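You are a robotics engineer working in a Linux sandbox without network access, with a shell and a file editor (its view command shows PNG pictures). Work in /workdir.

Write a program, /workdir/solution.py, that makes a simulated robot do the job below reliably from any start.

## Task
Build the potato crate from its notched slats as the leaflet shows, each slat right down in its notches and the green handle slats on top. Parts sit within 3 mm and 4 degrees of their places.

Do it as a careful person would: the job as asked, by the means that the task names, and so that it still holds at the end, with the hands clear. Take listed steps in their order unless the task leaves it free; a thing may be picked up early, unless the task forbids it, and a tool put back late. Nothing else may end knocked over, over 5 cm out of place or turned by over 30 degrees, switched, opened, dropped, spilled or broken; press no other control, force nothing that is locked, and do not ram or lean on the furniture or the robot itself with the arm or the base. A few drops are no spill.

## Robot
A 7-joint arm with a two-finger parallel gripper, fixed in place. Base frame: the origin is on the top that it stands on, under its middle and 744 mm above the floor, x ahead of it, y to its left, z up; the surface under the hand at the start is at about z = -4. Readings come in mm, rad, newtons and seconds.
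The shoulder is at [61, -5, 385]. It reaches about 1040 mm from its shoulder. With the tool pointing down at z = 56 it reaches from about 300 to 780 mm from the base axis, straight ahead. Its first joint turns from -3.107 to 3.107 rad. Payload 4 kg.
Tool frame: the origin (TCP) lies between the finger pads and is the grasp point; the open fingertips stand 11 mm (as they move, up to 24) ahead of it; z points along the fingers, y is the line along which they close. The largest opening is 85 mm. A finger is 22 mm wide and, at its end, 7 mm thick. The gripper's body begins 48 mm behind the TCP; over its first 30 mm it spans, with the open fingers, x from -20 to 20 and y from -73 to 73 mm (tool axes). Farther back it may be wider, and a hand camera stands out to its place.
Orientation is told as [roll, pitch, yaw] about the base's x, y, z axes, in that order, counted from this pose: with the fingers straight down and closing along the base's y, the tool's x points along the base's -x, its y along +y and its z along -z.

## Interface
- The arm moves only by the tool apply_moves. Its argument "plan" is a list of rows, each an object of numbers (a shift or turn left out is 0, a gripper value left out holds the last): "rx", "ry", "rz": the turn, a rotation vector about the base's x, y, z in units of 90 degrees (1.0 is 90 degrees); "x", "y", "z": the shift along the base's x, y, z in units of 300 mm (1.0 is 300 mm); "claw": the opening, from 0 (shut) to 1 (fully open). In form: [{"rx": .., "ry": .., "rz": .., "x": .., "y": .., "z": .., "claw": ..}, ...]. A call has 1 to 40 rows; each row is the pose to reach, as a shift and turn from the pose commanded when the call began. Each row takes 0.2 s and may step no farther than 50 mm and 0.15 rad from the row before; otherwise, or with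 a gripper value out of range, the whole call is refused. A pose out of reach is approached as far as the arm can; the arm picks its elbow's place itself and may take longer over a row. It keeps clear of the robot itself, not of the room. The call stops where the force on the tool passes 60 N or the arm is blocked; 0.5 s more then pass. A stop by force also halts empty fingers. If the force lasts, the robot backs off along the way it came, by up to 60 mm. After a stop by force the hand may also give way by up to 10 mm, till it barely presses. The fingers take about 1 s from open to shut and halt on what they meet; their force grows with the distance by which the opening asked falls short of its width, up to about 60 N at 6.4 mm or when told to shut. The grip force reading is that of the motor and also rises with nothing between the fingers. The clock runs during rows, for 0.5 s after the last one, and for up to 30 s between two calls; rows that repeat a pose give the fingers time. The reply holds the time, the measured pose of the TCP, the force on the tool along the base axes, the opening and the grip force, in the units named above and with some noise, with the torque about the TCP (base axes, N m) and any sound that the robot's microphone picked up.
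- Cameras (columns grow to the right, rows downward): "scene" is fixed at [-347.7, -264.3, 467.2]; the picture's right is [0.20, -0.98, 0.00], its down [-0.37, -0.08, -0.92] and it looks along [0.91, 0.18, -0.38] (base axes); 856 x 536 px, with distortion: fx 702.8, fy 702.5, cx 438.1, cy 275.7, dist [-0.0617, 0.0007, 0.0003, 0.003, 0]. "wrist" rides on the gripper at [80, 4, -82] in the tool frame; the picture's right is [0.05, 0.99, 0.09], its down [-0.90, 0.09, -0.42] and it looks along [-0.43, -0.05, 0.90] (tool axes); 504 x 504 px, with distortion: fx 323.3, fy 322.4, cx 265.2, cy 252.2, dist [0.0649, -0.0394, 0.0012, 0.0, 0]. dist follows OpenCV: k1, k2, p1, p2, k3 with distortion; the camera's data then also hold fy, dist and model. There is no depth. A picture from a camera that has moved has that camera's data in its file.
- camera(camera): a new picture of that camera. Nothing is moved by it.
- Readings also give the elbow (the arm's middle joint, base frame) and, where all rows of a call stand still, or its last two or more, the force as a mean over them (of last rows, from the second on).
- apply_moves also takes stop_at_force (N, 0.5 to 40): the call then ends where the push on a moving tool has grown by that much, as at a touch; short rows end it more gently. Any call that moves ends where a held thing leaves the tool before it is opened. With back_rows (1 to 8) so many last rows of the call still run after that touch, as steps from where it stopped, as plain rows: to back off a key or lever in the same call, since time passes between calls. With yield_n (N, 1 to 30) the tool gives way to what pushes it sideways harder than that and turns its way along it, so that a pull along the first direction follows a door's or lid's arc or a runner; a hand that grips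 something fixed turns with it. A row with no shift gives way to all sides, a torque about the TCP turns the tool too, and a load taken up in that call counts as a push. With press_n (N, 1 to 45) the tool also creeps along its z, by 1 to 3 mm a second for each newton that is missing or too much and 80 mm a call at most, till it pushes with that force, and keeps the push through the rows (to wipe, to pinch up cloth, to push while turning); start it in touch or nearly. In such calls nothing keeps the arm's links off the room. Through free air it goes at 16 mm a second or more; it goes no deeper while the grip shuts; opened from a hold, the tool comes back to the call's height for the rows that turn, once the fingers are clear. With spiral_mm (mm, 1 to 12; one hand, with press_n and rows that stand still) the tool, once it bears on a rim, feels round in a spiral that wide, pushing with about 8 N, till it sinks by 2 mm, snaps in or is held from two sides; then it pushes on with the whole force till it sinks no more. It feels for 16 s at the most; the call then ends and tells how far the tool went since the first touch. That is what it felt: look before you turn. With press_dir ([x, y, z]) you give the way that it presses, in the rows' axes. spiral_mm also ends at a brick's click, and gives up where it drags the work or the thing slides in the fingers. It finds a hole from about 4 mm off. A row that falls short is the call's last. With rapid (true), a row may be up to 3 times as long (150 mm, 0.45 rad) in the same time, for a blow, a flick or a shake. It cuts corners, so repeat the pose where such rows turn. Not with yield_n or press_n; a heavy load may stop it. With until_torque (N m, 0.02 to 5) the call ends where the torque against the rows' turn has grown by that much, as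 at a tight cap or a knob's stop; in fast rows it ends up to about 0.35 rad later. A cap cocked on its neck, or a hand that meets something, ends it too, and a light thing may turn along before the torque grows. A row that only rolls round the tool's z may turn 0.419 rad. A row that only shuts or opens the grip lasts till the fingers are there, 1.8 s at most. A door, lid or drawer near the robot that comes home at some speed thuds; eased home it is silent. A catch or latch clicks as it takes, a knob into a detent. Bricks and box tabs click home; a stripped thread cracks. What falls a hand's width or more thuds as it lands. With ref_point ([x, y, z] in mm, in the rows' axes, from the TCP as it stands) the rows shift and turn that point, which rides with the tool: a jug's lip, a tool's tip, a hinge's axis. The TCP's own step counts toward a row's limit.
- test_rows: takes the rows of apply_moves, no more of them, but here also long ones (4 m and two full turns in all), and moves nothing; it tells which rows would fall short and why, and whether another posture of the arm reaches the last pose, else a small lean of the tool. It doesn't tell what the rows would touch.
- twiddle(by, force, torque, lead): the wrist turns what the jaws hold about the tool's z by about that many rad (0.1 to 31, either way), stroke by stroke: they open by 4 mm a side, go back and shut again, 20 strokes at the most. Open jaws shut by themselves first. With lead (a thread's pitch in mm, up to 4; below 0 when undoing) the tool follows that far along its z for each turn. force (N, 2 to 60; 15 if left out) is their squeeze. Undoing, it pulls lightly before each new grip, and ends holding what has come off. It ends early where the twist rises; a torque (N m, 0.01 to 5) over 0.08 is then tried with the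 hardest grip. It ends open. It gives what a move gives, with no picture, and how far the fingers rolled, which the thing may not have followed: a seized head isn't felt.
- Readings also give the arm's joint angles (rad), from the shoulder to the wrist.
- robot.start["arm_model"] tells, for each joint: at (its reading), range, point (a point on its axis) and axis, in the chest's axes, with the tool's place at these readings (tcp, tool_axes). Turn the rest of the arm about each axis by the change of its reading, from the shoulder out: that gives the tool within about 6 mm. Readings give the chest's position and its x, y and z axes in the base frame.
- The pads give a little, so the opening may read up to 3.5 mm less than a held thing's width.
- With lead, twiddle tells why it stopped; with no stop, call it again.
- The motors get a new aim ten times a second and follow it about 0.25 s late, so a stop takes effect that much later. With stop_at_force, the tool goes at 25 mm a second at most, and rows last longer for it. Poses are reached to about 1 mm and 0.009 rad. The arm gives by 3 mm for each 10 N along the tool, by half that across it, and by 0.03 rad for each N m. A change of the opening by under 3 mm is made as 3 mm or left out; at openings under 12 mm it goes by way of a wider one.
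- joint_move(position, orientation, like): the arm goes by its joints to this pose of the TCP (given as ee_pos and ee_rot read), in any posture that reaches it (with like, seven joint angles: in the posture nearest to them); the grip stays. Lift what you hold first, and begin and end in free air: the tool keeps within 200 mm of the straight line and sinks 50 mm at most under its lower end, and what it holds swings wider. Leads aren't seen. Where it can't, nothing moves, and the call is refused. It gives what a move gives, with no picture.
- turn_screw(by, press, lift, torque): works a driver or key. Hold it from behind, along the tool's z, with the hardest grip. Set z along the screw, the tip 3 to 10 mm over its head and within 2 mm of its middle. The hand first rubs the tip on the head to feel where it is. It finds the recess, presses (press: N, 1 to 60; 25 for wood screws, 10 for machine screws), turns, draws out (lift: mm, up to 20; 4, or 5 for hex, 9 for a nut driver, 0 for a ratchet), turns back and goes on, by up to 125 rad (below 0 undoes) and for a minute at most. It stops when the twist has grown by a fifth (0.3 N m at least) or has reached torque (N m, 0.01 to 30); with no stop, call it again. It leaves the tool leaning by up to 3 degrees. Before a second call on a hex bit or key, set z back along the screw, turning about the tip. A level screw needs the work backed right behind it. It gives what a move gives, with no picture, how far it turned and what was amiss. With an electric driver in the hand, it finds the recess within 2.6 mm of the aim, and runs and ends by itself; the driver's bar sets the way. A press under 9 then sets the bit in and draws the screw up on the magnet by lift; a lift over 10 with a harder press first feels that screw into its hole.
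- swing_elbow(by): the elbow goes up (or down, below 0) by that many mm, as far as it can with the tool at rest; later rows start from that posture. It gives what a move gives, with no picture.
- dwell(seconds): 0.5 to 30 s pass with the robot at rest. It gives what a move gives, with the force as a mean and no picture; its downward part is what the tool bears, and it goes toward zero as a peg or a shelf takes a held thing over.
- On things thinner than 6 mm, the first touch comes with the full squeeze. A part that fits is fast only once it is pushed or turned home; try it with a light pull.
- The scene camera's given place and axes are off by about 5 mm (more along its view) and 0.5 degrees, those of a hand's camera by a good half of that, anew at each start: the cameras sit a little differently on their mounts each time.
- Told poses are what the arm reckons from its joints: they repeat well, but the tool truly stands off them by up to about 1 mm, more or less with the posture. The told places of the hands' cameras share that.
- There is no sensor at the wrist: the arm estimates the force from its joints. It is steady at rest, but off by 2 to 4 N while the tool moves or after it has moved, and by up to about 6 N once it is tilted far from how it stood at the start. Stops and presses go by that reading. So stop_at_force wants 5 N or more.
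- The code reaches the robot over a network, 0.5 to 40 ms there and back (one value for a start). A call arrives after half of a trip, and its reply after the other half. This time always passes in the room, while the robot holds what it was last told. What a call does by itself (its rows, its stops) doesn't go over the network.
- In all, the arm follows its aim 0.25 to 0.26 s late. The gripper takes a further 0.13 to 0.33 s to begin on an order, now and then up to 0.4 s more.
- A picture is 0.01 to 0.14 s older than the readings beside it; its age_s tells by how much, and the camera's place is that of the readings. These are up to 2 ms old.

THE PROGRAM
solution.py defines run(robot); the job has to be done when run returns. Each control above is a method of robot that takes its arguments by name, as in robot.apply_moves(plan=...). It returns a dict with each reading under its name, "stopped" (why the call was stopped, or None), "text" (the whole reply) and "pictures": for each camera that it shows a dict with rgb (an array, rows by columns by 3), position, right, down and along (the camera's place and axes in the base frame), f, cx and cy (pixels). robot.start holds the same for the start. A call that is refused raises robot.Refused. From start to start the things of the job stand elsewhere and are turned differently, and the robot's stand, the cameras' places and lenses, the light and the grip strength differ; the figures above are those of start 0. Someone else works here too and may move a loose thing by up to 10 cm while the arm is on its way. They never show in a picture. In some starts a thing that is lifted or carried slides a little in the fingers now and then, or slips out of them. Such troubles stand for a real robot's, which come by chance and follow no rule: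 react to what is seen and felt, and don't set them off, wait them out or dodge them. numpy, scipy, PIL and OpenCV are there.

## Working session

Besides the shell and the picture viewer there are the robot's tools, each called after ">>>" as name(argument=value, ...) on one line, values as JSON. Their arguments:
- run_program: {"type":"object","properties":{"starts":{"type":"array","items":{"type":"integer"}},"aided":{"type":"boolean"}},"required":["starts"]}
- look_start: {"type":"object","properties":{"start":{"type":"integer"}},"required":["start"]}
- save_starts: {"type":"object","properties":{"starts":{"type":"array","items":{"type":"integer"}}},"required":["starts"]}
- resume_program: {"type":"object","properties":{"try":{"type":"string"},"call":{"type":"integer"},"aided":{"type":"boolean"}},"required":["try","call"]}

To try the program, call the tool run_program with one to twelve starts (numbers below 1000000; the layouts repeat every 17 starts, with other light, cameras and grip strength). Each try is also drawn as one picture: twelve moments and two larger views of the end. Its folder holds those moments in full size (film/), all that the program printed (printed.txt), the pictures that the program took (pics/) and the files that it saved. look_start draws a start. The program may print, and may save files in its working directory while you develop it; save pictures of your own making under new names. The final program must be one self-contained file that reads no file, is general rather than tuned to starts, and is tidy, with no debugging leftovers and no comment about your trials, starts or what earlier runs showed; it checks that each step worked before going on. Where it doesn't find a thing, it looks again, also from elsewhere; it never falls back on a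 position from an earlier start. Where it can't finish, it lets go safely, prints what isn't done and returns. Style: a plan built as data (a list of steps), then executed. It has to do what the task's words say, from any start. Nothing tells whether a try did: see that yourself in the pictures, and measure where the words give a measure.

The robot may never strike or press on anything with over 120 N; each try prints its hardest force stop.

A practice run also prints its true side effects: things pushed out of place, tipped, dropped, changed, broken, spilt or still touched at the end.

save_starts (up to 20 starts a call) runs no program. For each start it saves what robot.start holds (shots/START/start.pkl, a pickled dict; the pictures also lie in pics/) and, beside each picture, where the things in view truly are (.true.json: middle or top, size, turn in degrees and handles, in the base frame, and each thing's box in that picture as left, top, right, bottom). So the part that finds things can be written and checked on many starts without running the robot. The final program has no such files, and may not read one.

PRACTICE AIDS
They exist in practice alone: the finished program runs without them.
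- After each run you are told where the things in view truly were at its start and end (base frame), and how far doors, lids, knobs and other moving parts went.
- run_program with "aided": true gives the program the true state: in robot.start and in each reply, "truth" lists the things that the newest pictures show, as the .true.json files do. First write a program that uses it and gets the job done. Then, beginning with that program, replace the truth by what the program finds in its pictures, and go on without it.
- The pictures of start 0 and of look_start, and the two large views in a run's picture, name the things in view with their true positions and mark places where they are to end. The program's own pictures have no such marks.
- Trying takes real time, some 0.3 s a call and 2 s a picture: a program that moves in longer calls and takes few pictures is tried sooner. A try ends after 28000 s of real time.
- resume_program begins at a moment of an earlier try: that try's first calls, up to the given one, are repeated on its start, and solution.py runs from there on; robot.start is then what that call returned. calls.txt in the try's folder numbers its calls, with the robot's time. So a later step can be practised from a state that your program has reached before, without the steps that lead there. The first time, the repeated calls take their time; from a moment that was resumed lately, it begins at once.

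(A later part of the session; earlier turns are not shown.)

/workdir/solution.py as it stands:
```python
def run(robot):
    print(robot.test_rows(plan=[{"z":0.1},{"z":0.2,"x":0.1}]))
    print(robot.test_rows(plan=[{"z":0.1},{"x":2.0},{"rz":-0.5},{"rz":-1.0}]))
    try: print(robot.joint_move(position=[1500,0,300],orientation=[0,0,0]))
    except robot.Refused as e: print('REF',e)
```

```bash
cd /workdir && ls dev runs && cat mk.sh && cat dev/p1_shapes.py dev/p2_view.py
```

```text
dev:
aided1.py
aided2.py
h.py
mlib.py
p1_shapes.py
p2_view.py
p3_find.py
p4_arm.py
p5_plan.py
p6_job.py
plate.py
show.py
t1.py
t2.py
t3.py
t4.py
t5.py
t6.py
t7.py
t8.py
tail.py

runs:
002_start2
004_start2
005_start2
005_start8
006_start2
006_start8
007_start0
007_start1
007_start10
007_start11
007_start12
007_start13
007_start3
007_start4
007_start5
007_start6
007_start7
007_start9
008_start0
008_start1
009_start1
#!/bin/sh
cd /workdir; cat dev/p[0-9]_*.py "$@" > solution.py; python -c "import ast;ast.parse(open('solution.py').read())"; wc -l solution.py
"""Builds the potato crate from its notched slats.

The hand camera finds the parts by fitting their edges in several pictures. Each slat is taken by
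its faces, measured in the hand, lowered into its notches and checked there. A slat that has fallen
over is stood on its end and taken anew. Lengths are in mm, angles in rad, places in the base frame.
"""
import itertools
from collections import Counter
from dataclasses import dataclass, replace
from functools import cached_property, lru_cache

import cv2
import numpy as np
from scipy.spatial.transform import Rotation

# The leaflet's steps: (kind of slat, layer, side of the crate).
PLAN = [(kind, layer, side)
        for layer, kind in enumerate(["short", "long", "short", "long", "handle"], start=1)
        for side in (1, -1)]

# The kit's proportions; its true scale is measured at each start.
LENGTH = {"long": 262.0, "short": 192.0, "handle": 192.0, "rail": 262.0}
HEIGHT = {"long": 44.0, "short": 44.0, "handle": 56.0, "rail": 44.0}
THICKNESS = 14.0
NOTCH_FROM_END, NOTCH_WIDTH, NOTCH_DEPTH, CHAMFER = 24.0, 15.0, 8.0, 1.5
SLOT_HALF_LENGTH, SLOT_BOTTOM, SLOT_TOP = 27.0, -4.0, 14.0     # the straight part of a handle's slot
PLANK_WIDTH, PLANK_PITCH, PLANK_TOP = 40.0, 47.6, 12.5
LAYER_RISE = HEIGHT["long"] - 2 * NOTCH_DEPTH
BOARD_THICKNESS = 11.5

X, Y, UP = np.eye(3)
FLAT = np.array([1.0, 1.0, 0.0])
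CORNERS = np.array(list(itertools.product((-1.0, 1.0), repeat=3)))


class Surprise(Exception):
    """Things are not as they were thought to be."""


class GiveUp(Exception):
    """The job cannot be finished."""


# ---------------------------------------------------------------- geometry

def first(pair):
    return pair[0]


def turn(vector):
    return Rotation.from_rotvec(vector).as_matrix()


def turn_vector(matrix):
    return Rotation.from_matrix(matrix).as_rotvec()


def norm(v):
    return np.linalg.norm(v, axis=-1)


def unit(v):
    return v / np.maximum(norm(v), 1e-9)[..., None]


def wrap(angle):
    return (angle + np.pi) % (2 * np.pi) - np.pi


def bearing(v):
    return np.arctan2(v[1], v[0])


def compass(angle):
    return np.array([np.cos(angle), np.sin(angle), 0.0])


def spread(a, b, pitch):
    """The middles of equal pieces, about pitch long, of the line from a to b."""
    a, b = np.asarray(a, float), np.asarray(b, float)
    count = max(1, int(round(norm(b - a) / pitch)))
    return a + np.outer((np.arange(count) + 0.5) / count, b - a)


def box_distance(points, boxes):
    """How far points are from the nearest of these boxes (middle, half sizes); below zero inside."""
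    beyond = np.abs(points[:, None] - boxes[:, 0]) - boxes[:, 1]
    x, y, z = np.moveaxis(beyond, -1, 0)
    outside = np.sqrt(np.maximum(x, 0) ** 2 + np.maximum(y, 0) ** 2 + np.maximum(z, 0) ** 2)
    return (outside + np.minimum(np.maximum(x, np.maximum(y, z)), 0)).min(-1)


@dataclass(frozen=True, eq=False)
class Pose:
    p: np.ndarray
    R: np.ndarray

    def __matmul__(self, other):
        return Pose(self.p + self.R @ other.p, self.R @ other.R)

    def inverse(self):
        return Pose(-self.R.T @ self.p, self.R.T)

    def out(self, points):
        return points @ self.R.T + self.p

    def into(self, points):
        return (points - self.p) @ self.R

    def shifted(self, by):
        return Pose(self.p + by, self.R)

    def turned(self, vector):
        return Pose(self.p, turn(vector) @ self.R)


ORIGIN = Pose(np.zeros(3), np.eye(3))


@dataclass(frozen=True, eq=False)
class Shape:
    """A solid at scale 1, as samples of its edges and faces and as a union of boxes."""
    edges: np.ndarray   # point, direction, the normals of the two faces that meet there
    faces: np.ndarray   # point, normal
    boxes: np.ndarray   # middle, half sizes

    @cached_property
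    def bounds(self):
        low, high = (self.boxes[:, 0] - self.boxes[:, 1]).min(0), (self.boxes[:, 0] + self.boxes[:, 1]).max(0)
        return np.array([[high + low, high - low]]) / 2

    def moved(self, pose):
        edges, faces, boxes = (a @ pose.R.T for a in (self.edges, self.faces, self.boxes))
        for array in (edges, faces, boxes):
            array[:, 0] += pose.p
        boxes[:, 1] = np.abs(boxes[:, 1])
        return Shape(edges, faces, boxes)

    def __add__(self, other):
        return Shape(np.concatenate([self.edges, other.edges]), np.concatenate([self.faces, other.faces]),
                     np.concatenate([self.boxes, other.boxes]))


def edge_samples(a, b, normal_a, normal_b, pitch):
    way = unit(np.subtract(b, a))
    return [(point, way, normal_a, normal_b) for point in spread(a, b, pitch)]


@lru_cache(None)
def slat_shape(kind):
    """A slat about its middle: x along it, y through it, z up."""
    a, t, h = LENGTH[kind] / 2, THICKNESS / 2, HEIGHT[kind] / 2
    inner, outer = a - NOTCH_FROM_END - NOTCH_WIDTH / 2, a - NOTCH_FROM_END + NOTCH_WIDTH / 2
    notched = {"handle": (-1,), "rail": (1,)}.get(kind, (1, -1))
    edges, faces = [], []
    for sx, sz in itertools.product((1, -1), repeat=2):
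        z, lip, floor = sz * h, sz * (h - CHAMFER), sz * (h - NOTCH_DEPTH)
        across = [(a, z, 1)] + ([(inner, lip, 1), (outer, lip, -1)] if sz in notched else [])
        stretches = [(0, inner - CHAMFER), (outer + CHAMFER, a)] if sz in notched else [(0, a)]
        for x, level, facing in across:
            edges += edge_samples([sx * x, 2 - t, level], [sx * x, t - 2, level], sz * UP, sx * facing * X, 3.4)
        for x0, x1 in stretches:
            faces += [(point, sz * UP) for point in spread([sx * x0, 0, z], [sx * x1, 0, z], 12)]
        for sy in (1, -1):
            y = sy * t
            for x0, x1 in stretches:
                edges += edge_samples([sx * x0, y, z], [sx * x1, y, z], sz * UP, sy * Y, 10)
            edges += edge_samples([sx * a, y, 0], [sx * a, y, z], sx * X, sy * Y, 9)
            if sz in notched:
                edges += edge_samples([sx * inner, y, floor], [sx * outer, y, floor], sz * UP, sy * Y, 8)
                for x, facing in ((inner, sx * X), (outer, -sx * X)):
                    edges += edge_samples([sx * x, y, floor], [sx * x, y, lip], facing, sy * Y, 8)
            row = sz * (h - NOTCH_DEPTH - 3)
            faces += [(point, sy * Y) for point in spread([0, y, row], [sx * a, y, row], 14)]
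    if kind == "handle":
        for sy, (z, facing) in itertools.product((1, -1), ((SLOT_BOTTOM, UP), (SLOT_TOP, -UP))):
            edges += edge_samples([-SLOT_HALF_LENGTH, sy * t, z], [SLOT_HALF_LENGTH, sy * t, z], facing, sy * Y, 9)
    low, high = (s * (h - NOTCH_DEPTH * (s in notched)) for s in (-1, 1))
    boxes = [([0, 0, (low + high) / 2], [a, t, (high - low) / 2]), ([0, 0, 0], [inner - CHAMFER, t, h])]
    boxes += [([s * (a + outer + CHAMFER) / 2, 0, 0], [(a - outer - CHAMFER) / 2, t, h]) for s in (1, -1)]
    return Shape(np.array(edges), np.array(faces), np.array(boxes, float))


def seat_pose(kind, layer, side, scale=1.0):
    """A slat's place in the crate, whose origin is the middle of its underside."""
    rise = (layer * LAYER_RISE + HEIGHT[kind] / 2) * UP
    if layer % 2:
        return Pose(scale * (side * (LENGTH["long"] / 2 - NOTCH_FROM_END) * X + rise), turn(UP * np.pi / 2))
    return Pose(scale * (side * (LENGTH["short"] / 2 - NOTCH_FROM_END) * Y + rise), np.eye(3))


@lru_cache(None)
def crate_shape(steps):
    """The slatted bottom with the slats of these steps on it."""
    edges, faces = [], []
    for x in PLANK_PITCH * np.arange(-2, 3):
        faces += [(point, UP) for point in spread([x, -50, PLANK_TOP], [x, 50, PLANK_TOP], 25)]
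        for side in (1, -1):
            rim = x + side * PLANK_WIDTH / 2
            edges += edge_samples([rim, -60, PLANK_TOP], [rim, 60, PLANK_TOP], UP, side * X, 24)
    floor = [[0, 0, PLANK_TOP / 2], [2 * PLANK_PITCH + PLANK_WIDTH / 2, 65, PLANK_TOP / 2]]
    shape = Shape(np.array(edges), np.array(faces), np.array([floor], float))
    for step in (("rail", 0, 1), ("rail", 0, -1)) + steps:
        shape += slat_shape(step[0]).moved(seat_pose(*step))
    return shape


@dataclass(eq=False)
class Part:
    kind: str
    pose: Pose
    scale: float
    steps: tuple = ()   # for the crate: what has been built on it

    @property
    def shape(self):
        return crate_shape(self.steps) if self.kind == "crate" else slat_shape(self.kind)

    @property
    def half(self):
        return self.scale / 2 * np.array([LENGTH[self.kind], THICKNESS, HEIGHT[self.kind]])

    def placed(self, samples):
        """Edge or face samples of its shape in the base frame."""
        samples = samples @ self.pose.R.T
        samples[:, 0] = samples[:, 0] * self.scale + self.pose.p
        return samples

    def corners(self):
        return self.pose.out(CORNERS * self.half)

    def core(self):
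        """Points spread over a slat's middle plane."""
        grid = np.array(list(itertools.product(np.linspace(-0.7, 0.7, 9), [0], (-0.5, 0, 0.5))))
        return self.pose.out(grid * self.half)

    def skin(self):
        return self.pose.out(self.scale * np.concatenate([self.shape.edges[:, 0], self.shape.faces[:, 0]]))

    def distance(self, points):
        """How far points are from the part at least; below zero inside it."""
        local = self.pose.into(points) / self.scale
        distance = box_distance(local, self.shape.bounds)
        near = distance < 45
        distance[near] = box_distance(local[near], self.shape.boxes)
        return distance * self.scale

    def hides(self, points, eye, margin):
        """Which points the part, grown by margin, hides from the eye."""
        boxes = self.shape.boxes * self.scale
        eye = self.pose.into(eye)
        rays = self.pose.into(points) - eye
        enter, leave = 0.0, 1.0
        for axis in range(3):
            inverse = 1 / (rays[:, axis, None] + 1e-9)
            middle = (boxes[:, 0, axis] - eye[axis]) * inverse
            reach = (boxes[:, 1, axis] + margin) * np.abs(inverse)
            enter, leave = np.maximum(enter, middle - reach), np.minimum(leave, middle + reach)
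        return (enter < leave).any(1)


@dataclass(frozen=True, eq=False)
class Block:
    """A fixed obstacle."""
    pose: Pose
    half: np.ndarray

    def distance(self, points):
        return box_distance(self.pose.into(points), np.array([[np.zeros(3), self.half]]))


def fingertip_reach(gap):
    """How far the fingertips stand ahead of the TCP: they swing on links 57.5 long."""
    return np.sqrt(57.5 ** 2 - (gap / 2 - 5.7) ** 2) - 33.2


def hand_outline(gap):
    """Fingers, links and palm as (half width in x, convex outline in y and z) in the tool frame."""
    g, tip = gap / 2, fingertip_reach(gap)
    finger = [(11, [(g, tip), (g + 7, tip), (g + 9, tip - 20), (g + 14, tip - 38), (g, tip - 38)]),
              (14, [(g, tip - 38), (g + 14, tip - 36), (g + 31, tip - 47), (g + 31, tip - 56), (g, tip - 50)]),
              (20, [(g + 1, tip - 40), (g + 13, tip - 40), (20, -80), (6, -80)]),
              (14, [(g + 18, tip - 50), (g + 29, tip - 45), (62 + gap / 8, -58 - gap / 4), (64, -92), (20, -92)])]
    pieces = [(width, np.array(outline) * [side, 1]) for width, outline in finger for side in (1, -1)]
    return pieces + [(32, np.array([(-30, -60), (30, -60), (42, -90), (-42, -90)], float))]


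# ---------------------------------------------------------------- pictures

COLOUR_MIX = np.array([[0.33, 0.34, 0.33], [1.2, -1.2, 0.0], [0.0, 1.0, -1.0]], np.float32)
DARK_LEVEL = 14.0
FAINT_EDGE, CLEAR_EDGE = 0.012, 0.04    # change of colour per pixel, as a share of the brightness
DIRECTIONS = 12


class Mount:
    """The hand camera: its told place on the tool, the correction to that, and how it shows grey."""

    def __init__(self, told):
        self.told, self.correction, self.grey = told, ORIGIN, np.zeros(3)


def clearness(strength):
    return np.clip((strength - FAINT_EDGE) / (CLEAR_EDGE - FAINT_EDGE), 0, 1)


def camera_pose(picture):
    axes = np.column_stack([picture["right"], picture["down"], picture["along"]])
    return Pose(np.array(picture["position"], float), turn(turn_vector(axes)))


class View:
    """One picture of the hand camera, freed of its distortion, with the hand masked out."""

    def __init__(self, picture, gap, mount):
        self.told, self.mount = camera_pose(picture), mount
        self.f, self.centre = picture["f"], np.array([picture["cx"], picture["cy"]])
        lens = np.array([[self.f, 0, self.centre[0]], [0, picture.get("fy", self.f), self.centre[1]], [0, 0, 1]])
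        ideal = lens.copy()
        ideal[1, 1] = self.f
        self.size = picture["rgb"].shape[1::-1]
        maps = cv2.initUndistortRectifyMap(lens, np.array(picture.get("dist", np.zeros(5)), float), None, ideal,
                                           self.size, cv2.CV_32FC1)
        rgb = cv2.remap(picture["rgb"].astype(np.float32), *maps, cv2.INTER_LINEAR, borderMode=cv2.BORDER_REPLICATE)
        self.colour = cv2.GaussianBlur(rgb @ COLOUR_MIX.T, (0, 0), 0.6)
        self.tint = np.log(cv2.GaussianBlur(rgb, (0, 0), 1.0) + 4) @ COLOUR_MIX.T
        self.free = np.ones(rgb.shape[:2], np.uint8)
        for source, limit in zip(maps, self.size):
            self.free[(source < 3) | (source > limit - 4)] = 0
        self.free[[0, 1, -2, -1]] = self.free[:, [0, 1, -2, -1]] = 0
        on_tool = mount.told @ mount.correction
        for width, outline in hand_outline(gap):
            points = np.array([(x, y, z) for x in (-width, width) for y, z in outline])
            hull = cv2.convexHull(self.project(on_tool.into(points)).astype(np.int32))
            cv2.fillConvexPoly(self.free, hull, 0)
            cv2.polylines(self.free, [hull], True, 0, 10)

    @property
    def pose(self):
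        return self.told @ self.mount.correction

    @cached_property
    def edge_map(self):
        """For each pixel and direction, how near and how clear an edge is (0 to 255)."""
        gx, gy = (cv2.Sobel(self.colour, -1, *order, scale=1 / 8) / (self.colour[..., :1] + DARK_LEVEL)
                  for order in ((1, 0), (0, 1)))
        along, across = (cv2.GaussianBlur(m.sum(-1), (0, 0), 0.8) for m in (gx * gx - gy * gy, 2 * gx * gy))
        angle = np.arctan2(across, along) / 2
        strength = norm(gx * np.cos(angle)[..., None] + gy * np.sin(angle)[..., None])
        slopes = ((1e4 * np.minimum(strength, 1) * part).astype(np.int16) for part in (np.cos(angle), np.sin(angle)))
        ridge = cv2.Canny(*slopes, 1e4 * FAINT_EDGE, 1e4 * CLEAR_EDGE, L2gradient=True)
        ridge = ridge * strength / (strength + CLEAR_EDGE)
        layers = []
        for k in range(DIRECTIONS):
            layer = ridge * (np.cos(2 * (angle - k * np.pi / DIRECTIONS)) > np.cos(2.2 * np.pi / DIRECTIONS))
            near = cv2.dilate(layer.astype(np.uint8), np.ones((3, 3), np.uint8))
            layers.append(np.maximum(near, cv2.dilate(near, cv2.getStructuringElement(cv2.MORPH_CROSS, (3, 3))) // 2))
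        return np.stack(layers, -1)

    @cached_property
    def segments(self):
        """The ends of the picture's straight edges that border on a slat's colour."""
        finder = cv2.createLineSegmentDetector()
        brightness = np.log(self.colour[..., 0] + DARK_LEVEL) - np.log(DARK_LEVEL)
        found = [finder.detect(np.clip(channel, 0, 255).astype(np.uint8))[0]
                 for channel in (85 * brightness, 60 + 150 * self.tint[..., 1], 40 + 150 * self.tint[..., 2])]
        ends = np.concatenate([np.zeros((0, 1, 4))] + [f for f in found if f is not None]).reshape(-1, 2, 2)
        ends = ends[norm(ends[:, 1] - ends[:, 0]) > 22]
        aside = 3 * unit(ends[:, 1] - ends[:, 0])[:, ::-1] * [1, -1]
        cells = self.cell(ends.mean(1) + np.array([aside, -aside]))
        misfit = np.minimum(self.miscolour(cells, "short"), self.miscolour(cells, "handle")).min(0)
        return ends[(misfit < 0.5) & self.free[cells].all(0)]

    def edge_support(self, cells, normals):
        direction = np.rint(np.arctan2(normals[..., 1], normals[..., 0]) * DIRECTIONS / np.pi).astype(int)
        return self.edge_map[cells + (direction % DIRECTIONS,)] / 255

    def miscolour(self, cells, kind):
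        """How surely these pixels lack the colour of this kind of part (0 to 1)."""
        _, red, green = np.moveaxis(self.tint[cells] - self.mount.grey, -1, 0)
        if kind == "handle":
            return np.clip(np.maximum(2.5 - green / 0.1, (red - 0.3 * green + 0.05) / 0.1), 0, 1)
        return np.clip(2 - red / 0.07, 0, 1)

    def project(self, local):
        return self.centre + self.f * local[..., :2] / np.maximum(local[..., 2:], 5.0)

    def rays(self, pixels):
        flat = (pixels - self.centre) / self.f
        return unit(np.concatenate([flat, np.ones_like(flat[..., :1])], -1)) @ self.pose.R.T

    def cell(self, pixels):
        """Row and column of each pixel; what lies outside falls on the masked border."""
        return tuple(np.clip(np.rint(pixels[..., k]), 0, self.size[k] - 1).astype(int) for k in (1, 0))

    def edge_view(self, edges):
        """For edge samples in the base frame: camera coordinates, pixels, normals there, and which show."""
        pose = self.pose
        local, way = pose.into(edges[..., 0, :]), edges[..., 1, :] @ pose.R
        pixels = self.project(local)
        tangent = way[..., :2] - local[..., :2] * way[..., 2:] / np.maximum(local[..., 2:], 5.0)
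        facing = np.einsum("...kj,...j->...k", edges[..., 2:, :], unit(pose.p - edges[..., 0, :]))
        shows = (facing.max(-1) > 0.06) & (norm(tangent) > 0.3) & (self.free[self.cell(pixels)] > 0)
        return local, pixels, unit(tangent)[..., ::-1] * [1, -1], shows

    def unhidden(self, points, shows, part, others):
        """Indices of the shown points of a part that neither it nor the others hide."""
        index, eye = np.flatnonzero(shows), self.pose.p
        for body in [part] + [other for other in others if other is not part]:
            if len(index):
                index = index[~body.hides(points[index], eye, -0.3 if body is part else 0.8)]
        return index

    def visible_faces(self, faces, part, others):
        """Those of a part's face samples that show."""
        pose = self.pose
        facing = (faces[:, 1] * unit(pose.p - faces[:, 0])).sum(1) > 0.25
        shows = facing & (self.free[self.cell(self.project(pose.into(faces[:, 0])))] > 0)
        return faces[self.unhidden(faces[:, 0], shows, part, others), 0]

    def find_edges(self, pixels, normals, radius):
        """Offset along each normal to the likeliest edge within radius, and its clearness (0 to 1)."""
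        span = int(np.ceil(np.max(radius)))
        steps = np.arange(-span - 2, span + 3)
        tangents = normals[:, ::-1] * [1, -1]
        grid = (pixels[:, None, None] + normals[:, None, None] * steps[:, None]
                + tangents[:, None, None] * np.array([-1.7, 0, 1.7])[:, None, None]).astype(np.float32)
        strips = cv2.remap(self.colour, grid.reshape(len(pixels), -1, 2), None, cv2.INTER_LINEAR,
                           borderMode=cv2.BORDER_REPLICATE).reshape(len(pixels), 3, len(steps), 3)
        profile = strips.mean(1)
        slope = norm(profile[:, 2:] - profile[:, :-2]) / 2
        askew = norm(strips[:, 2, 2:-2] - strips[:, 0, 2:-2]) / 3.4
        before, here, after = slope[:, :-2], slope[:, 1:-1], slope[:, 2:]
        offset = steps[2:-2] + np.clip((after - before) / np.maximum(4 * here - 2 * (before + after), 1e-6), -0.5, 0.5)
        strength = (here - 1.5 * askew) / (profile[:, 2:-2, 0] + DARK_LEVEL)
        strength = np.maximum(strength, 0) * ((here >= before) & (here > after))
        appeal = strength / (strength + CLEAR_EDGE) * np.exp(-2 * (offset / np.reshape(radius, (-1, 1))) ** 2)
        best = np.arange(len(pixels)), appeal.argmax(1)
        return offset[best], clearness(strength[best])

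    def match(self, part, others, radius):
        """Pairs the part's visible edge samples with the picture's edges, searching radius mm around."""
        edges = part.placed(part.shape.edges)
        local, pixels, normals, shows = self.edge_view(edges)
        index = self.unhidden(edges[:, 0], shows, part, others)
        if len(index) < 6:
            return None
        local, normals = local[index], normals[index]
        zoom = self.f / local[:, 2]
        reach = np.clip(radius * zoom, 2.0, 24.0)
        offset, clear = self.find_edges(pixels[index], normals, reach)
        pull = np.column_stack([normals, -(normals * local[:, :2]).sum(1) / local[:, 2]]) * zoom[:, None]
        return Match(index, edges[index, 0], local, pull, offset, clear, reach)


@dataclass
class Match:
    index: np.ndarray
    points: np.ndarray
    local: np.ndarray
    pull: np.ndarray    # pixels across the edge for each mm that the point moves, camera axes
    offset: np.ndarray
    clear: np.ndarray
    reach: np.ndarray


# ---------------------------------------------------------------- fitting

ANY_WAY = (30, 30, 30, 0.3, 0.3, 0.3)
LEVEL = (30, 30, 30, 1e-4, 1e-4, 0.3)
SLIDING = (30, 30, 0.4, 1e-4, 1e-4, 0.3)
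MOUNT_DOUBT = (3, 3, 5, 0.006, 0.006, 0.006)


def pose_change(pose, before):
    return np.concatenate([pose.p - before.p, turn_vector(pose.R @ before.R.T)])


def fit(parts, doubts, views, others=(), radii=(6, 4, 3, 2, 1.5), sizing=False, mount=None):
    """Moves the parts till their edges lie on those in the views.

    doubts tells for each part how far it may shift along and turn about its own axes. With sizing
    their common scale is fitted too, and with a mount the camera's place on the hand.
    """
    starts, count = [part.pose for part in parts], 6 * len(parts)
    scene = list(parts) + [other for other in others if other not in parts]
    for radius in radii:
        normal, target = np.zeros((count + 7, count + 7)), np.zeros(count + 7)
        for k, (part, start, doubt) in enumerate(zip(parts, starts, doubts)):
            columns = np.r_[6 * k:6 * k + 6, count:count + 7]
            for view in views:
                found = view.match(part, scene, radius)
                if found is None:
                    continue
                pull, arm = found.pull @ view.pose.R.T, found.points - part.pose.p
                rows = np.column_stack([pull, np.cross(arm, pull), (pull * arm).sum(1) * sizing,
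                                        -np.hstack([found.pull, np.cross(found.local, found.pull)]) * bool(mount)])
                weight = 0.3 * found.clear / (1 + (found.offset / (0.5 * found.reach)) ** 2) ** 2
                normal[np.ix_(columns, columns)] += rows.T @ (rows * weight[:, None])
                target[columns] += rows.T @ (weight * found.offset)
            axes = np.kron(np.eye(2), start.R)
            prior = axes @ np.diag(np.power(doubt, -2.0)) @ axes.T
            normal[np.ix_(columns[:6], columns[:6])] += prior
            target[columns[:6]] -= prior @ pose_change(part.pose, start)
        stiffness = np.power((0.05,) + MOUNT_DOUBT, -2.0)
        normal[count:, count:] += np.diag(stiffness)
        if mount:
            target[-6:] -= stiffness[1:] * pose_change(mount.correction, ORIGIN)
        step = np.linalg.solve(normal, target)
        for part, move in zip(parts, step[:count].reshape(-1, 6)):
            part.pose = part.pose.shifted(move[:3]).turned(move[3:])
            part.scale *= 1 + step[count]
        if mount:
            mount.correction = mount.correction @ Pose(step[-6:-3], turn(step[-3:]))


class Evidence:
    """What the views say of a part: the shares of its edges that are found and of its faces in a wrong colour."""

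    def __init__(self, part, views, others=(), tolerance=2.0):
        faces, hits, crosswise, misfits = part.placed(part.shape.faces), [[]], [np.zeros(0, bool)], [[]]
        for view in views:
            found = view.match(part, others, tolerance)
            if found:
                hits.append(found.clear * np.clip(2 - 3 * np.abs(found.offset) / found.reach, 0, 1))
                crosswise.append(np.abs(part.shape.edges[found.index, 1, 0]) < 0.5)
                pixels = view.project(view.pose.into(view.visible_faces(faces, part, others)))
                misfits.append(view.miscolour(view.cell(pixels), part.kind))
        hits, crosswise, misfits = (np.concatenate(column) for column in (hits, crosswise, misfits))
        self.seen = len(hits)
        self.edges = hits.sum() / (len(hits) + 5)
        self.ends = hits[crosswise].sum() / (crosswise.sum() + 2)
        self.miscoloured = misfits.sum() / (len(misfits) + 1)
        self.score = (hits - 0.3).sum() + (hits[crosswise] - 0.3).sum() - 2 * misfits.sum()
        self.plausible = self.seen >= 40 and self.edges > 0.4 and self.miscoloured < 0.45
        self.sound = self.plausible and self.edges > 0.58 and self.ends > 0.42 and self.miscoloured < 0.35
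        self.clear = self.sound and self.edges > 0.7 and self.ends > 0.58
        self.telling = self.seen >= 60 and crosswise.sum() >= 18
        self.refuted = self.telling and (self.edges < 0.42 or self.ends < 0.22)
        self.doubtful = self.seen >= 20 and self.edges < 0.4
```

```bash
cd /workdir && cat dev/p3_find.py dev/p4_arm.py
```

```text
# ---------------------------------------------------------------- finding parts

def line_support(lines, views):
    """How well the views bear out these straight edges, each given by its two ends."""
    points = lines[:, :1] + (lines[:, 1:] - lines[:, :1]) * np.linspace(0.1, 0.9, 5)[:, None]
    total = np.zeros(len(lines))
    for view in views:
        pixels = view.project(view.pose.into(points))
        cells = view.cell(pixels)
        normals = (pixels[:, -1:] - pixels[:, :1])[..., ::-1] * [1, -1]
        total += ((view.edge_support(cells, normals) - 0.25) * view.free[cells]).mean(1)
    return total


def triangulate(one, other, within):
    """The lines in space that could explain a segment in each of two views, and the first one's index."""
    rays, other_rays = one.rays(one.segments), other.rays(other.segments)
    planes, other_planes = (unit(np.cross(r[:, 0], r[:, 1])) for r in (rays, other_rays))
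    depth = ((other.pose.p - one.pose.p) @ other_planes.T) / (rays @ other_planes.T + 1e-12)
    i, j = np.nonzero(((depth > 80) & (depth < 1000)).all(1) & (np.abs(planes @ other_planes.T) < np.cos(0.12)))
    lines = one.pose.p + rays[i] * depth[i, :, j][..., None]
    chord = other_rays[j, 1:] - other_rays[j, :1]
    share = ((unit(lines - other.pose.p) - other_rays[j, :1]) * chord).sum(-1) / (chord ** 2).sum(-1)
    common = np.minimum(share.max(1), 1) - np.maximum(share.min(1), 0)
    length = norm(lines[:, 1] - lines[:, 0])
    keep = (common > 0.5 * np.ptp(share, axis=1)) & (length > 50) & (length < 300) & within(lines).all(1)
    return lines[keep], i[keep]


def find_lines(views, within):
    """Straight edges in space, the best supported first."""
    found = []
    for one in views:
        pairs = [triangulate(one, other, within) for other in views if other is not one]
        lines, owners = (np.concatenate(column) for column in zip(*pairs))
        support = line_support(lines, views) * np.sqrt(norm(lines[:, 1] - lines[:, 0]))
        order = np.argsort(-support)
        found += [(support[k], lines[k]) for k in order[np.unique(owners[order], return_index=True)[1]]]
    kept = np.zeros((0, 2, 3))
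    for support, line in sorted(found, key=first, reverse=True):
        aside = norm(np.cross(line - kept[:, :1], unit(kept[:, 1:] - kept[:, :1]))).max(1)
        if support > 0 and not ((aside < 4) & (norm(kept.mean(1) - line.mean(0)) < 100)).any():
            kept = np.concatenate([kept, [line]])
    return kept


def sweep(part, shifts, views, others):
    """A rough score for the part at each of these shifts."""
    edges, faces = part.placed(part.shape.edges), part.placed(part.shape.faces)
    total = np.zeros(len(shifts))
    for view in views:
        pose = view.pose
        local, _, normals, shows = view.edge_view(edges)
        if shows.sum() < 20:
            continue
        moves = (shifts @ pose.R)[:, None]
        index = view.unhidden(edges[:, 0], shows, part, others)
        cells = view.cell(view.project(local[index] + moves))
        total += ((view.edge_support(cells, normals[index]) - 0.2) * view.free[cells]).sum(1)
        cells = view.cell(view.project(pose.into(view.visible_faces(faces, part, others)) + moves))
        total -= 2 * (view.miscolour(cells, part.kind) * view.free[cells]).sum(1)
    return total


def guess_along(line, kind, roll, scale, views, others):
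    """The likeliest part of this kind and roll that has the line as a long edge, and its rough score."""
    way = unit(line[1] - line[0])
    if kind == "crate":
        way, length = unit(way * FLAT), LENGTH["rail"]
        rail = seat_pose("rail", 0, 1).p[1]
        rims = [(side * rail + face * THICKNESS / 2, HEIGHT["rail"]) for side in (1, -1) for face in (1, -1)]
    else:
        length, rims = LENGTH[kind], CORNERS[:4, 1:] * [THICKNESS / 2, HEIGHT[kind] / 2]
    through = unit(np.cross(UP, way))
    R = np.column_stack([way, through, np.cross(way, through)]) @ turn(roll * X)
    slack = max(scale * length - norm(line[1] - line[0]), 0) / 2 + 5
    guesses = []
    for group in ([rims[:2], rims[2:]] if kind == "crate" else [rims]):
        shifts = np.array([(x, -scale * y, -scale * z) for y, z in group for x in np.arange(-slack, slack, 3)]) @ R.T
        part = Part(kind, Pose(line.mean(0) + shifts.mean(0), R), scale)
        scores = sweep(part, shifts - shifts.mean(0), views, others)
        guesses.append((scores.max(), replace(part, pose=Pose(line.mean(0) + shifts[scores.argmax()], R))))
    return max(guesses, key=first)


def find_crate(views, mount):
    """The crate's bottom, its y pointing away from the robot, or None. Corrects the camera's mount too."""
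    lines = find_lines(views, lambda points: (np.abs(points[..., 2] - 50) < 45) & (norm(points * FLAT) < 1000))
    ways = lines[:, 1] - lines[:, 0]
    lines = lines[(np.abs(unit(ways)[:, 2]) < 0.08) & (norm(ways) > 90)][:70]
    guesses = [max((guess_along(line, "crate", 0, scale, views, ()) for scale in (0.95, 0.985, 1.02, 1.055)),
                   key=first) for line in lines]
    results, before = [], mount.correction
    for _, crate in sorted(guesses, key=first, reverse=True)[:16]:
        fit([crate], [LEVEL], views, radii=(10, 8, 6, 4, 3, 2), sizing=True, mount=mount)
        evidence = Evidence(crate, views)
        if evidence.sound:
            results.append((evidence.score, crate, mount.correction))
        mount.correction = before
    if not results:
        return None
    _, crate, mount.correction = max(results, key=first)
    if crate.pose.R[:, 1] @ crate.pose.p < 0:
        crate.pose = crate.pose.turned(np.pi * UP)
    return crate


def board_tint(crate, views):
    """The colour of the grey board round the crate: the median of its palest patches."""
    grid = np.array(list(itertools.product(range(-200, 201, 10), range(-120, 121, 10), [0])), float)
    points = crate.pose.out(grid)
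    tints = []
    for view in views:
        cells = view.cell(view.project(view.pose.into(points[~crate.hides(points, view.pose.p, 8)])))
        tints.append(view.tint[cells][view.free[cells] > 0])
    tints = np.concatenate(tints)
    chroma = tints[:, 1] + tints[:, 2]
    return np.median(tints[chroma < np.percentile(chroma, 35)], axis=0)


def find_board(crate, parts, views):
    """The board under the crate, from the best supported rims on its four sides."""
    def rims(frame, axis, distances, reach, sizes):
        scores = []
        for side in (1, -1):
            cuts = np.linspace(-reach, reach, 7)
            flat = np.array([[(side * d, a, 0), (side * d, b, 0)] for d in distances for a, b in zip(cuts, cuts[1:])])
            lines = frame.out(flat[..., [axis, 1 - axis, 2]])
            bare = np.min([part.distance(lines.mean(1)) for part in parts], axis=0) > 9
            scores.append((np.maximum(line_support(lines, views), 0) * bare).reshape(len(distances), -1).sum(1))
        size = distances[:, None] + distances
        total = (scores[0][:, None] + scores[1]) * (size > sizes[0]) * (size < sizes[1])
        i, j = np.unravel_index(total.argmax(), total.shape)
        return total.max(), frame.shifted(frame.R[:, axis] * (distances[i] - distances[j]) / 2), size[i, j] / 2

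    _, frame, width = max((rims(crate.pose.turned(angle * UP), 1, np.arange(80, 240, 2.0), 360, (270, 325))
                           for angle in np.arange(-0.25, 0.25, 0.008)), key=first)
    _, frame, length = rims(frame, 0, np.arange(330, 480, 2.0), width, (750, 870))
    return Block(frame.shifted(-UP * BOARD_THICKNESS / 2), np.array([length, width, BOARD_THICKNESS / 2]))


def apart(slat, others):
    """Whether the slat leaves room for all the others."""
    return all(other.distance(slat.core()).min() > 3 for other in others)


def borders_on(line, kind, views):
    """Whether most views show this kind's colour on one side of the line."""
    misfits = [[1.0]]
    for view in views:
        pixels = view.project(view.pose.into(spread(*line, 20)))
        aside = 3 * unit(pixels[-1] - pixels[0])[::-1] * [1, -1]
        cells = view.cell(np.array([pixels + aside, pixels - aside]))
        misfits.append(view.miscolour(cells, kind).min(0)[view.free[cells].all(0)])
    return np.concatenate(misfits).mean() < 0.4


def find_slats(kinds, views, known, scale, within, rolls, effort):
    """Up to one slat for each of these kinds beside the known parts, from at most effort guesses."""
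    candidates, sure = [], []
    for line in find_lines(views, within):
        missing = Counter(kinds) - Counter(slat.kind for slat in sure)
        if not missing or effort <= 0:
            break
        if any(part.distance(spread(*line, 20)).max() < 4 for part in known + sure):
            continue
        guesses = [guess_along(line, kind, roll + flip, scale, views, known + sure)
                   for kind in missing if borders_on(line, kind, views)
                   for roll in rolls for flip in ((0, np.pi) if kind == "handle" else (0,))]
        effort -= len(guesses)
        judged = []
        for rough, slat in sorted(guesses, key=first, reverse=True)[:2]:
            if rough > 0 and apart(slat, known):
                fit([slat], [ANY_WAY], views, known + sure)
                judged.append((Evidence(slat, views, known + sure), slat))
        for evidence, slat in sorted(judged, key=lambda item: -item[0].score):
            if evidence.plausible and apart(slat, known):
                candidates.append(slat)
                if evidence.clear and apart(slat, sure):
                    sure.append(slat)
    slats = []
    while candidates:
        judged = [(Evidence(slat, views, known + slats + [part for part in sure if apart(slat, [part])]), slat)
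                  for slat in candidates]
        evidence, best = max(judged, key=lambda item: item[0].score * item[0].ends)
        if evidence.sound:
            slats.append(best)
        missing = Counter(kinds) - Counter(slat.kind for slat in slats)
        candidates = [slat for slat in candidates if slat is not best and slat.kind in missing and apart(slat, slats)]
    return slats


def search_near(part, shifts, turns, views, others):
    """The part at the best of these shifts and turns, which are given in its own axes."""
    moves, guesses = np.array(list(itertools.product(*shifts)), float) @ part.pose.R.T, []
    for vector in turns:
        turned = replace(part, pose=part.pose.turned(part.pose.R @ vector))
        scores = sweep(turned, moves, views, others)
        guesses.append((scores.max(), replace(turned, pose=turned.pose.shifted(moves[scores.argmax()]))))
    return max(guesses, key=first)[1]


def find_in_hand(slat, tool, view):
    """A held slat as the view shows it. It may have slid and turned between the pads."""
    axes = slat.pose.R
    closing = np.abs(tool.R[:, 1] @ axes) > 0.9
    doubt = np.concatenate([np.where(closing, 0.7, np.where(np.abs(axes[2]) > 0.7, 10, 0.8)),
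                            np.where(closing, 0.03, 0.01)])
    judged = []
    for drop in np.arange(-4, 29, 4):
        guess = replace(slat, pose=slat.pose.shifted(-drop * axes @ (axes[2] * ~closing)))
        fit([guess], [doubt], [view], radii=(4, 3, 2, 1, 0.7))
        judged.append((Evidence(guess, [view], tolerance=0.5).edges - 0.002 * abs(drop), guess))
    share, best = max(judged, key=first)
    return best if share > 0.35 else slat


def misplacement(slat, place):
    """How far a slat's corners are at most from where they would be at that place."""
    alike = HALF_TURNS[:2] if slat.kind == "handle" else HALF_TURNS
    corners = CORNERS * (slat.half - [NOTCH_FROM_END, 0, 12])
    return min(norm(slat.pose.out(corners @ half_turn) - place.out(corners)).max() for half_turn in alike)


# ---------------------------------------------------------------- the arm

SHOULDER = np.array([60.0, 0.0, 385.0])
UPPER_ARM, FOREARM, HAND_LENGTH = 421.0, 314.0, 310.0
NEAREST, FARTHEST = 262.0, 718.0        # the wrist's distance from the shoulder
DOWNWARD = np.diag([1.0, -1.0, -1.0])   # fingers down, camera ahead
HOME = Pose(np.array([480.0, 0.0, 400.0]), DOWNWARD)
HOME_POSTURE = [0.0, 0.25, 0.0, 1.55, 0.0, 1.35, 0.0]
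OPEN = 85.0
STAND = Block(Pose(np.array([10.0, 60.0, 130.0]), np.eye(3)), np.array([114.0, 192.0, 64.0]))


def split(R):
    """A tool orientation as its lean from straight down and the heading of its camera."""
    axis = np.cross(R[:, 2], UP)
    lean = unit(axis) * np.arctan2(norm(axis), -R[2, 2])
    return lean, bearing(turn(-lean) @ R[:, 0])


def wrist(tool):
    return tool.p - HAND_LENGTH * tool.R[:, 2] - SHOULDER


def twist(tool):
    return wrap(split(tool.R)[1] - bearing(wrist(tool)))


def reachable(tool):
    way = wrist(tool)
    span, outward = norm(way), norm(way[:2])
    if not (NEAREST < span < FARTHEST and outward > 150 and abs(bearing(way)) < 1.9):
        return False
    slope = np.arctan2(way[2], outward) - np.arccos((span ** 2 + FOREARM ** 2 - UPPER_ARM ** 2) / (2 * span * FOREARM))
    forearm = compass(bearing(way)) * np.cos(slope) + UP * np.sin(slope)
    return forearm @ tool.R[:, 2] > np.cos(1.93) and abs(twist(tool)) < 2.4


def pulled_into_reach(tool):
    """The pose, shifted level as far as the arm's reach demands."""
    way = wrist(tool)
    limits = np.sqrt(np.maximum(np.array([NEAREST + 1, FARTHEST - 1]) ** 2 - way[2] ** 2, 160 ** 2))
    return tool.shifted(unit(way * FLAT) * (np.clip(norm(way[:2]), *limits) - norm(way[:2])))


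def between(start, end, pace=25.0):
    """Poses from start to end, at most pace apart, that turn the wrist the way it can."""
    (lean, heading), (last_lean, _) = split(start.R), split(end.R)
    swing = twist(end) - twist(start) + wrap(bearing(wrist(end)) - bearing(wrist(start)))
    count = int(max(norm(end.p - start.p) / pace, (abs(swing) + norm(last_lean - lean)) / 0.13)) + 1
    return [Pose(start.p + share * (end.p - start.p),
                 turn(lean + share * (last_lean - lean)) @ turn((heading + share * swing) * UP) @ DOWNWARD)
            for share in np.linspace(0, 1, count + 1)]


@lru_cache(None)
def hand_balls(gap):
    """The hand with its camera and wrist as balls (x, y, z, radius) in the tool frame."""
    balls = [(x, y, z, 0) for width, outline in hand_outline(gap) for x in (-width, -width / 3, width / 3, width)
             for a, b in zip(outline, np.roll(outline, 1, 0)) for y, z in [a, *spread(a, b, 11)]]
    balls += [(0, 0, z, 47) for z in range(-125, -280, -30)] + [(0, 0, -HAND_LENGTH, 60)]
    balls += [(86, 0, -96, 29), (55, 0, -125, 25), (60, 25, -162, 28), (60, -25, -162, 28), (-50, 0, -105, 29)]
    return np.array(balls, float)


def balls_at(pose, balls):
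    return np.column_stack([pose.out(balls[:, :3]), balls[:, 3]])


def as_balls(points):
    return np.column_stack([points, np.zeros(len(points))])


class Arm:
    """Moves the robot through poses and takes pictures with its hand camera."""

    def __init__(self, robot):
        self.robot, self.readings = robot, robot.start
        self.mount = Mount(self.pose.inverse() @ camera_pose(robot.start["pictures"]["wrist"]))

    @property
    def pose(self):
        R = Rotation.from_euler("xyz", self.readings["ee_rot"]).as_matrix() @ np.diag([-1.0, 1.0, -1.0])
        return Pose(np.array(self.readings["ee_pos"], float), R)

    @property
    def gap(self):
        return float(np.clip(self.readings["finger_gap"], 0, OPEN))

    @property
    def contorted(self):
        joints = self.readings["joint angles"]
        return abs(joints[2]) > 1.2 or abs(joints[4]) > 1.7 or self.readings["elbow"][2] < SHOULDER[2]

    def follow(self, poses, **options):
        """Runs through the poses and tells whether it got to their end without a stop."""
        for at in range(0, len(poses), 22):
            changes = [pose_change(pose, self.pose) / np.repeat([300, np.pi / 2], 3) for pose in poses[at:at + 22]]
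            rows = [dict(zip(("x", "y", "z", "rx", "ry", "rz"), change.tolist())) for change in changes]
            self.readings = self.robot.apply_moves(plan=rows, **options)
            miss = pose_change(poses[at:at + 22][-1], self.pose)
            if self.readings["stopped"] or norm(miss[:3]) > 6 or norm(miss[3:]) > 0.04:
                return False
        return True

    def go(self, pose, pace=25.0, **options):
        return self.follow(between(self.pose, pose, pace)[1:], **options)

    def set_gap(self, gap):
        if abs(gap - self.gap) > 2:
            self.readings = self.robot.apply_moves(plan=[{"claw": min(gap / OPEN, 1.0)}])

    def go_home(self):
        self.go(pulled_into_reach(Pose(self.pose.p * FLAT + HOME.p * UP, self.pose.R)), pace=40)
        self.readings = self.robot.joint_move(position=HOME.p.tolist(), orientation=[0.0, 0.0, np.pi], like=HOME_POSTURE)

    def look(self):
        return View(self.robot.camera(camera="wrist")["pictures"]["wrist"], self.gap, self.mount)

    def aimed(self, eye, target, heading):
        """The tool's pose that puts the camera at eye, with the target in view above the fingers."""
        along = unit(target - eye)
        right = unit(np.cross(along, compass(heading)))
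        axes = np.column_stack([right, np.cross(along, right), along]) @ turn(-0.22 * X)
        return Pose(eye, axes) @ self.mount.told.inverse()
```

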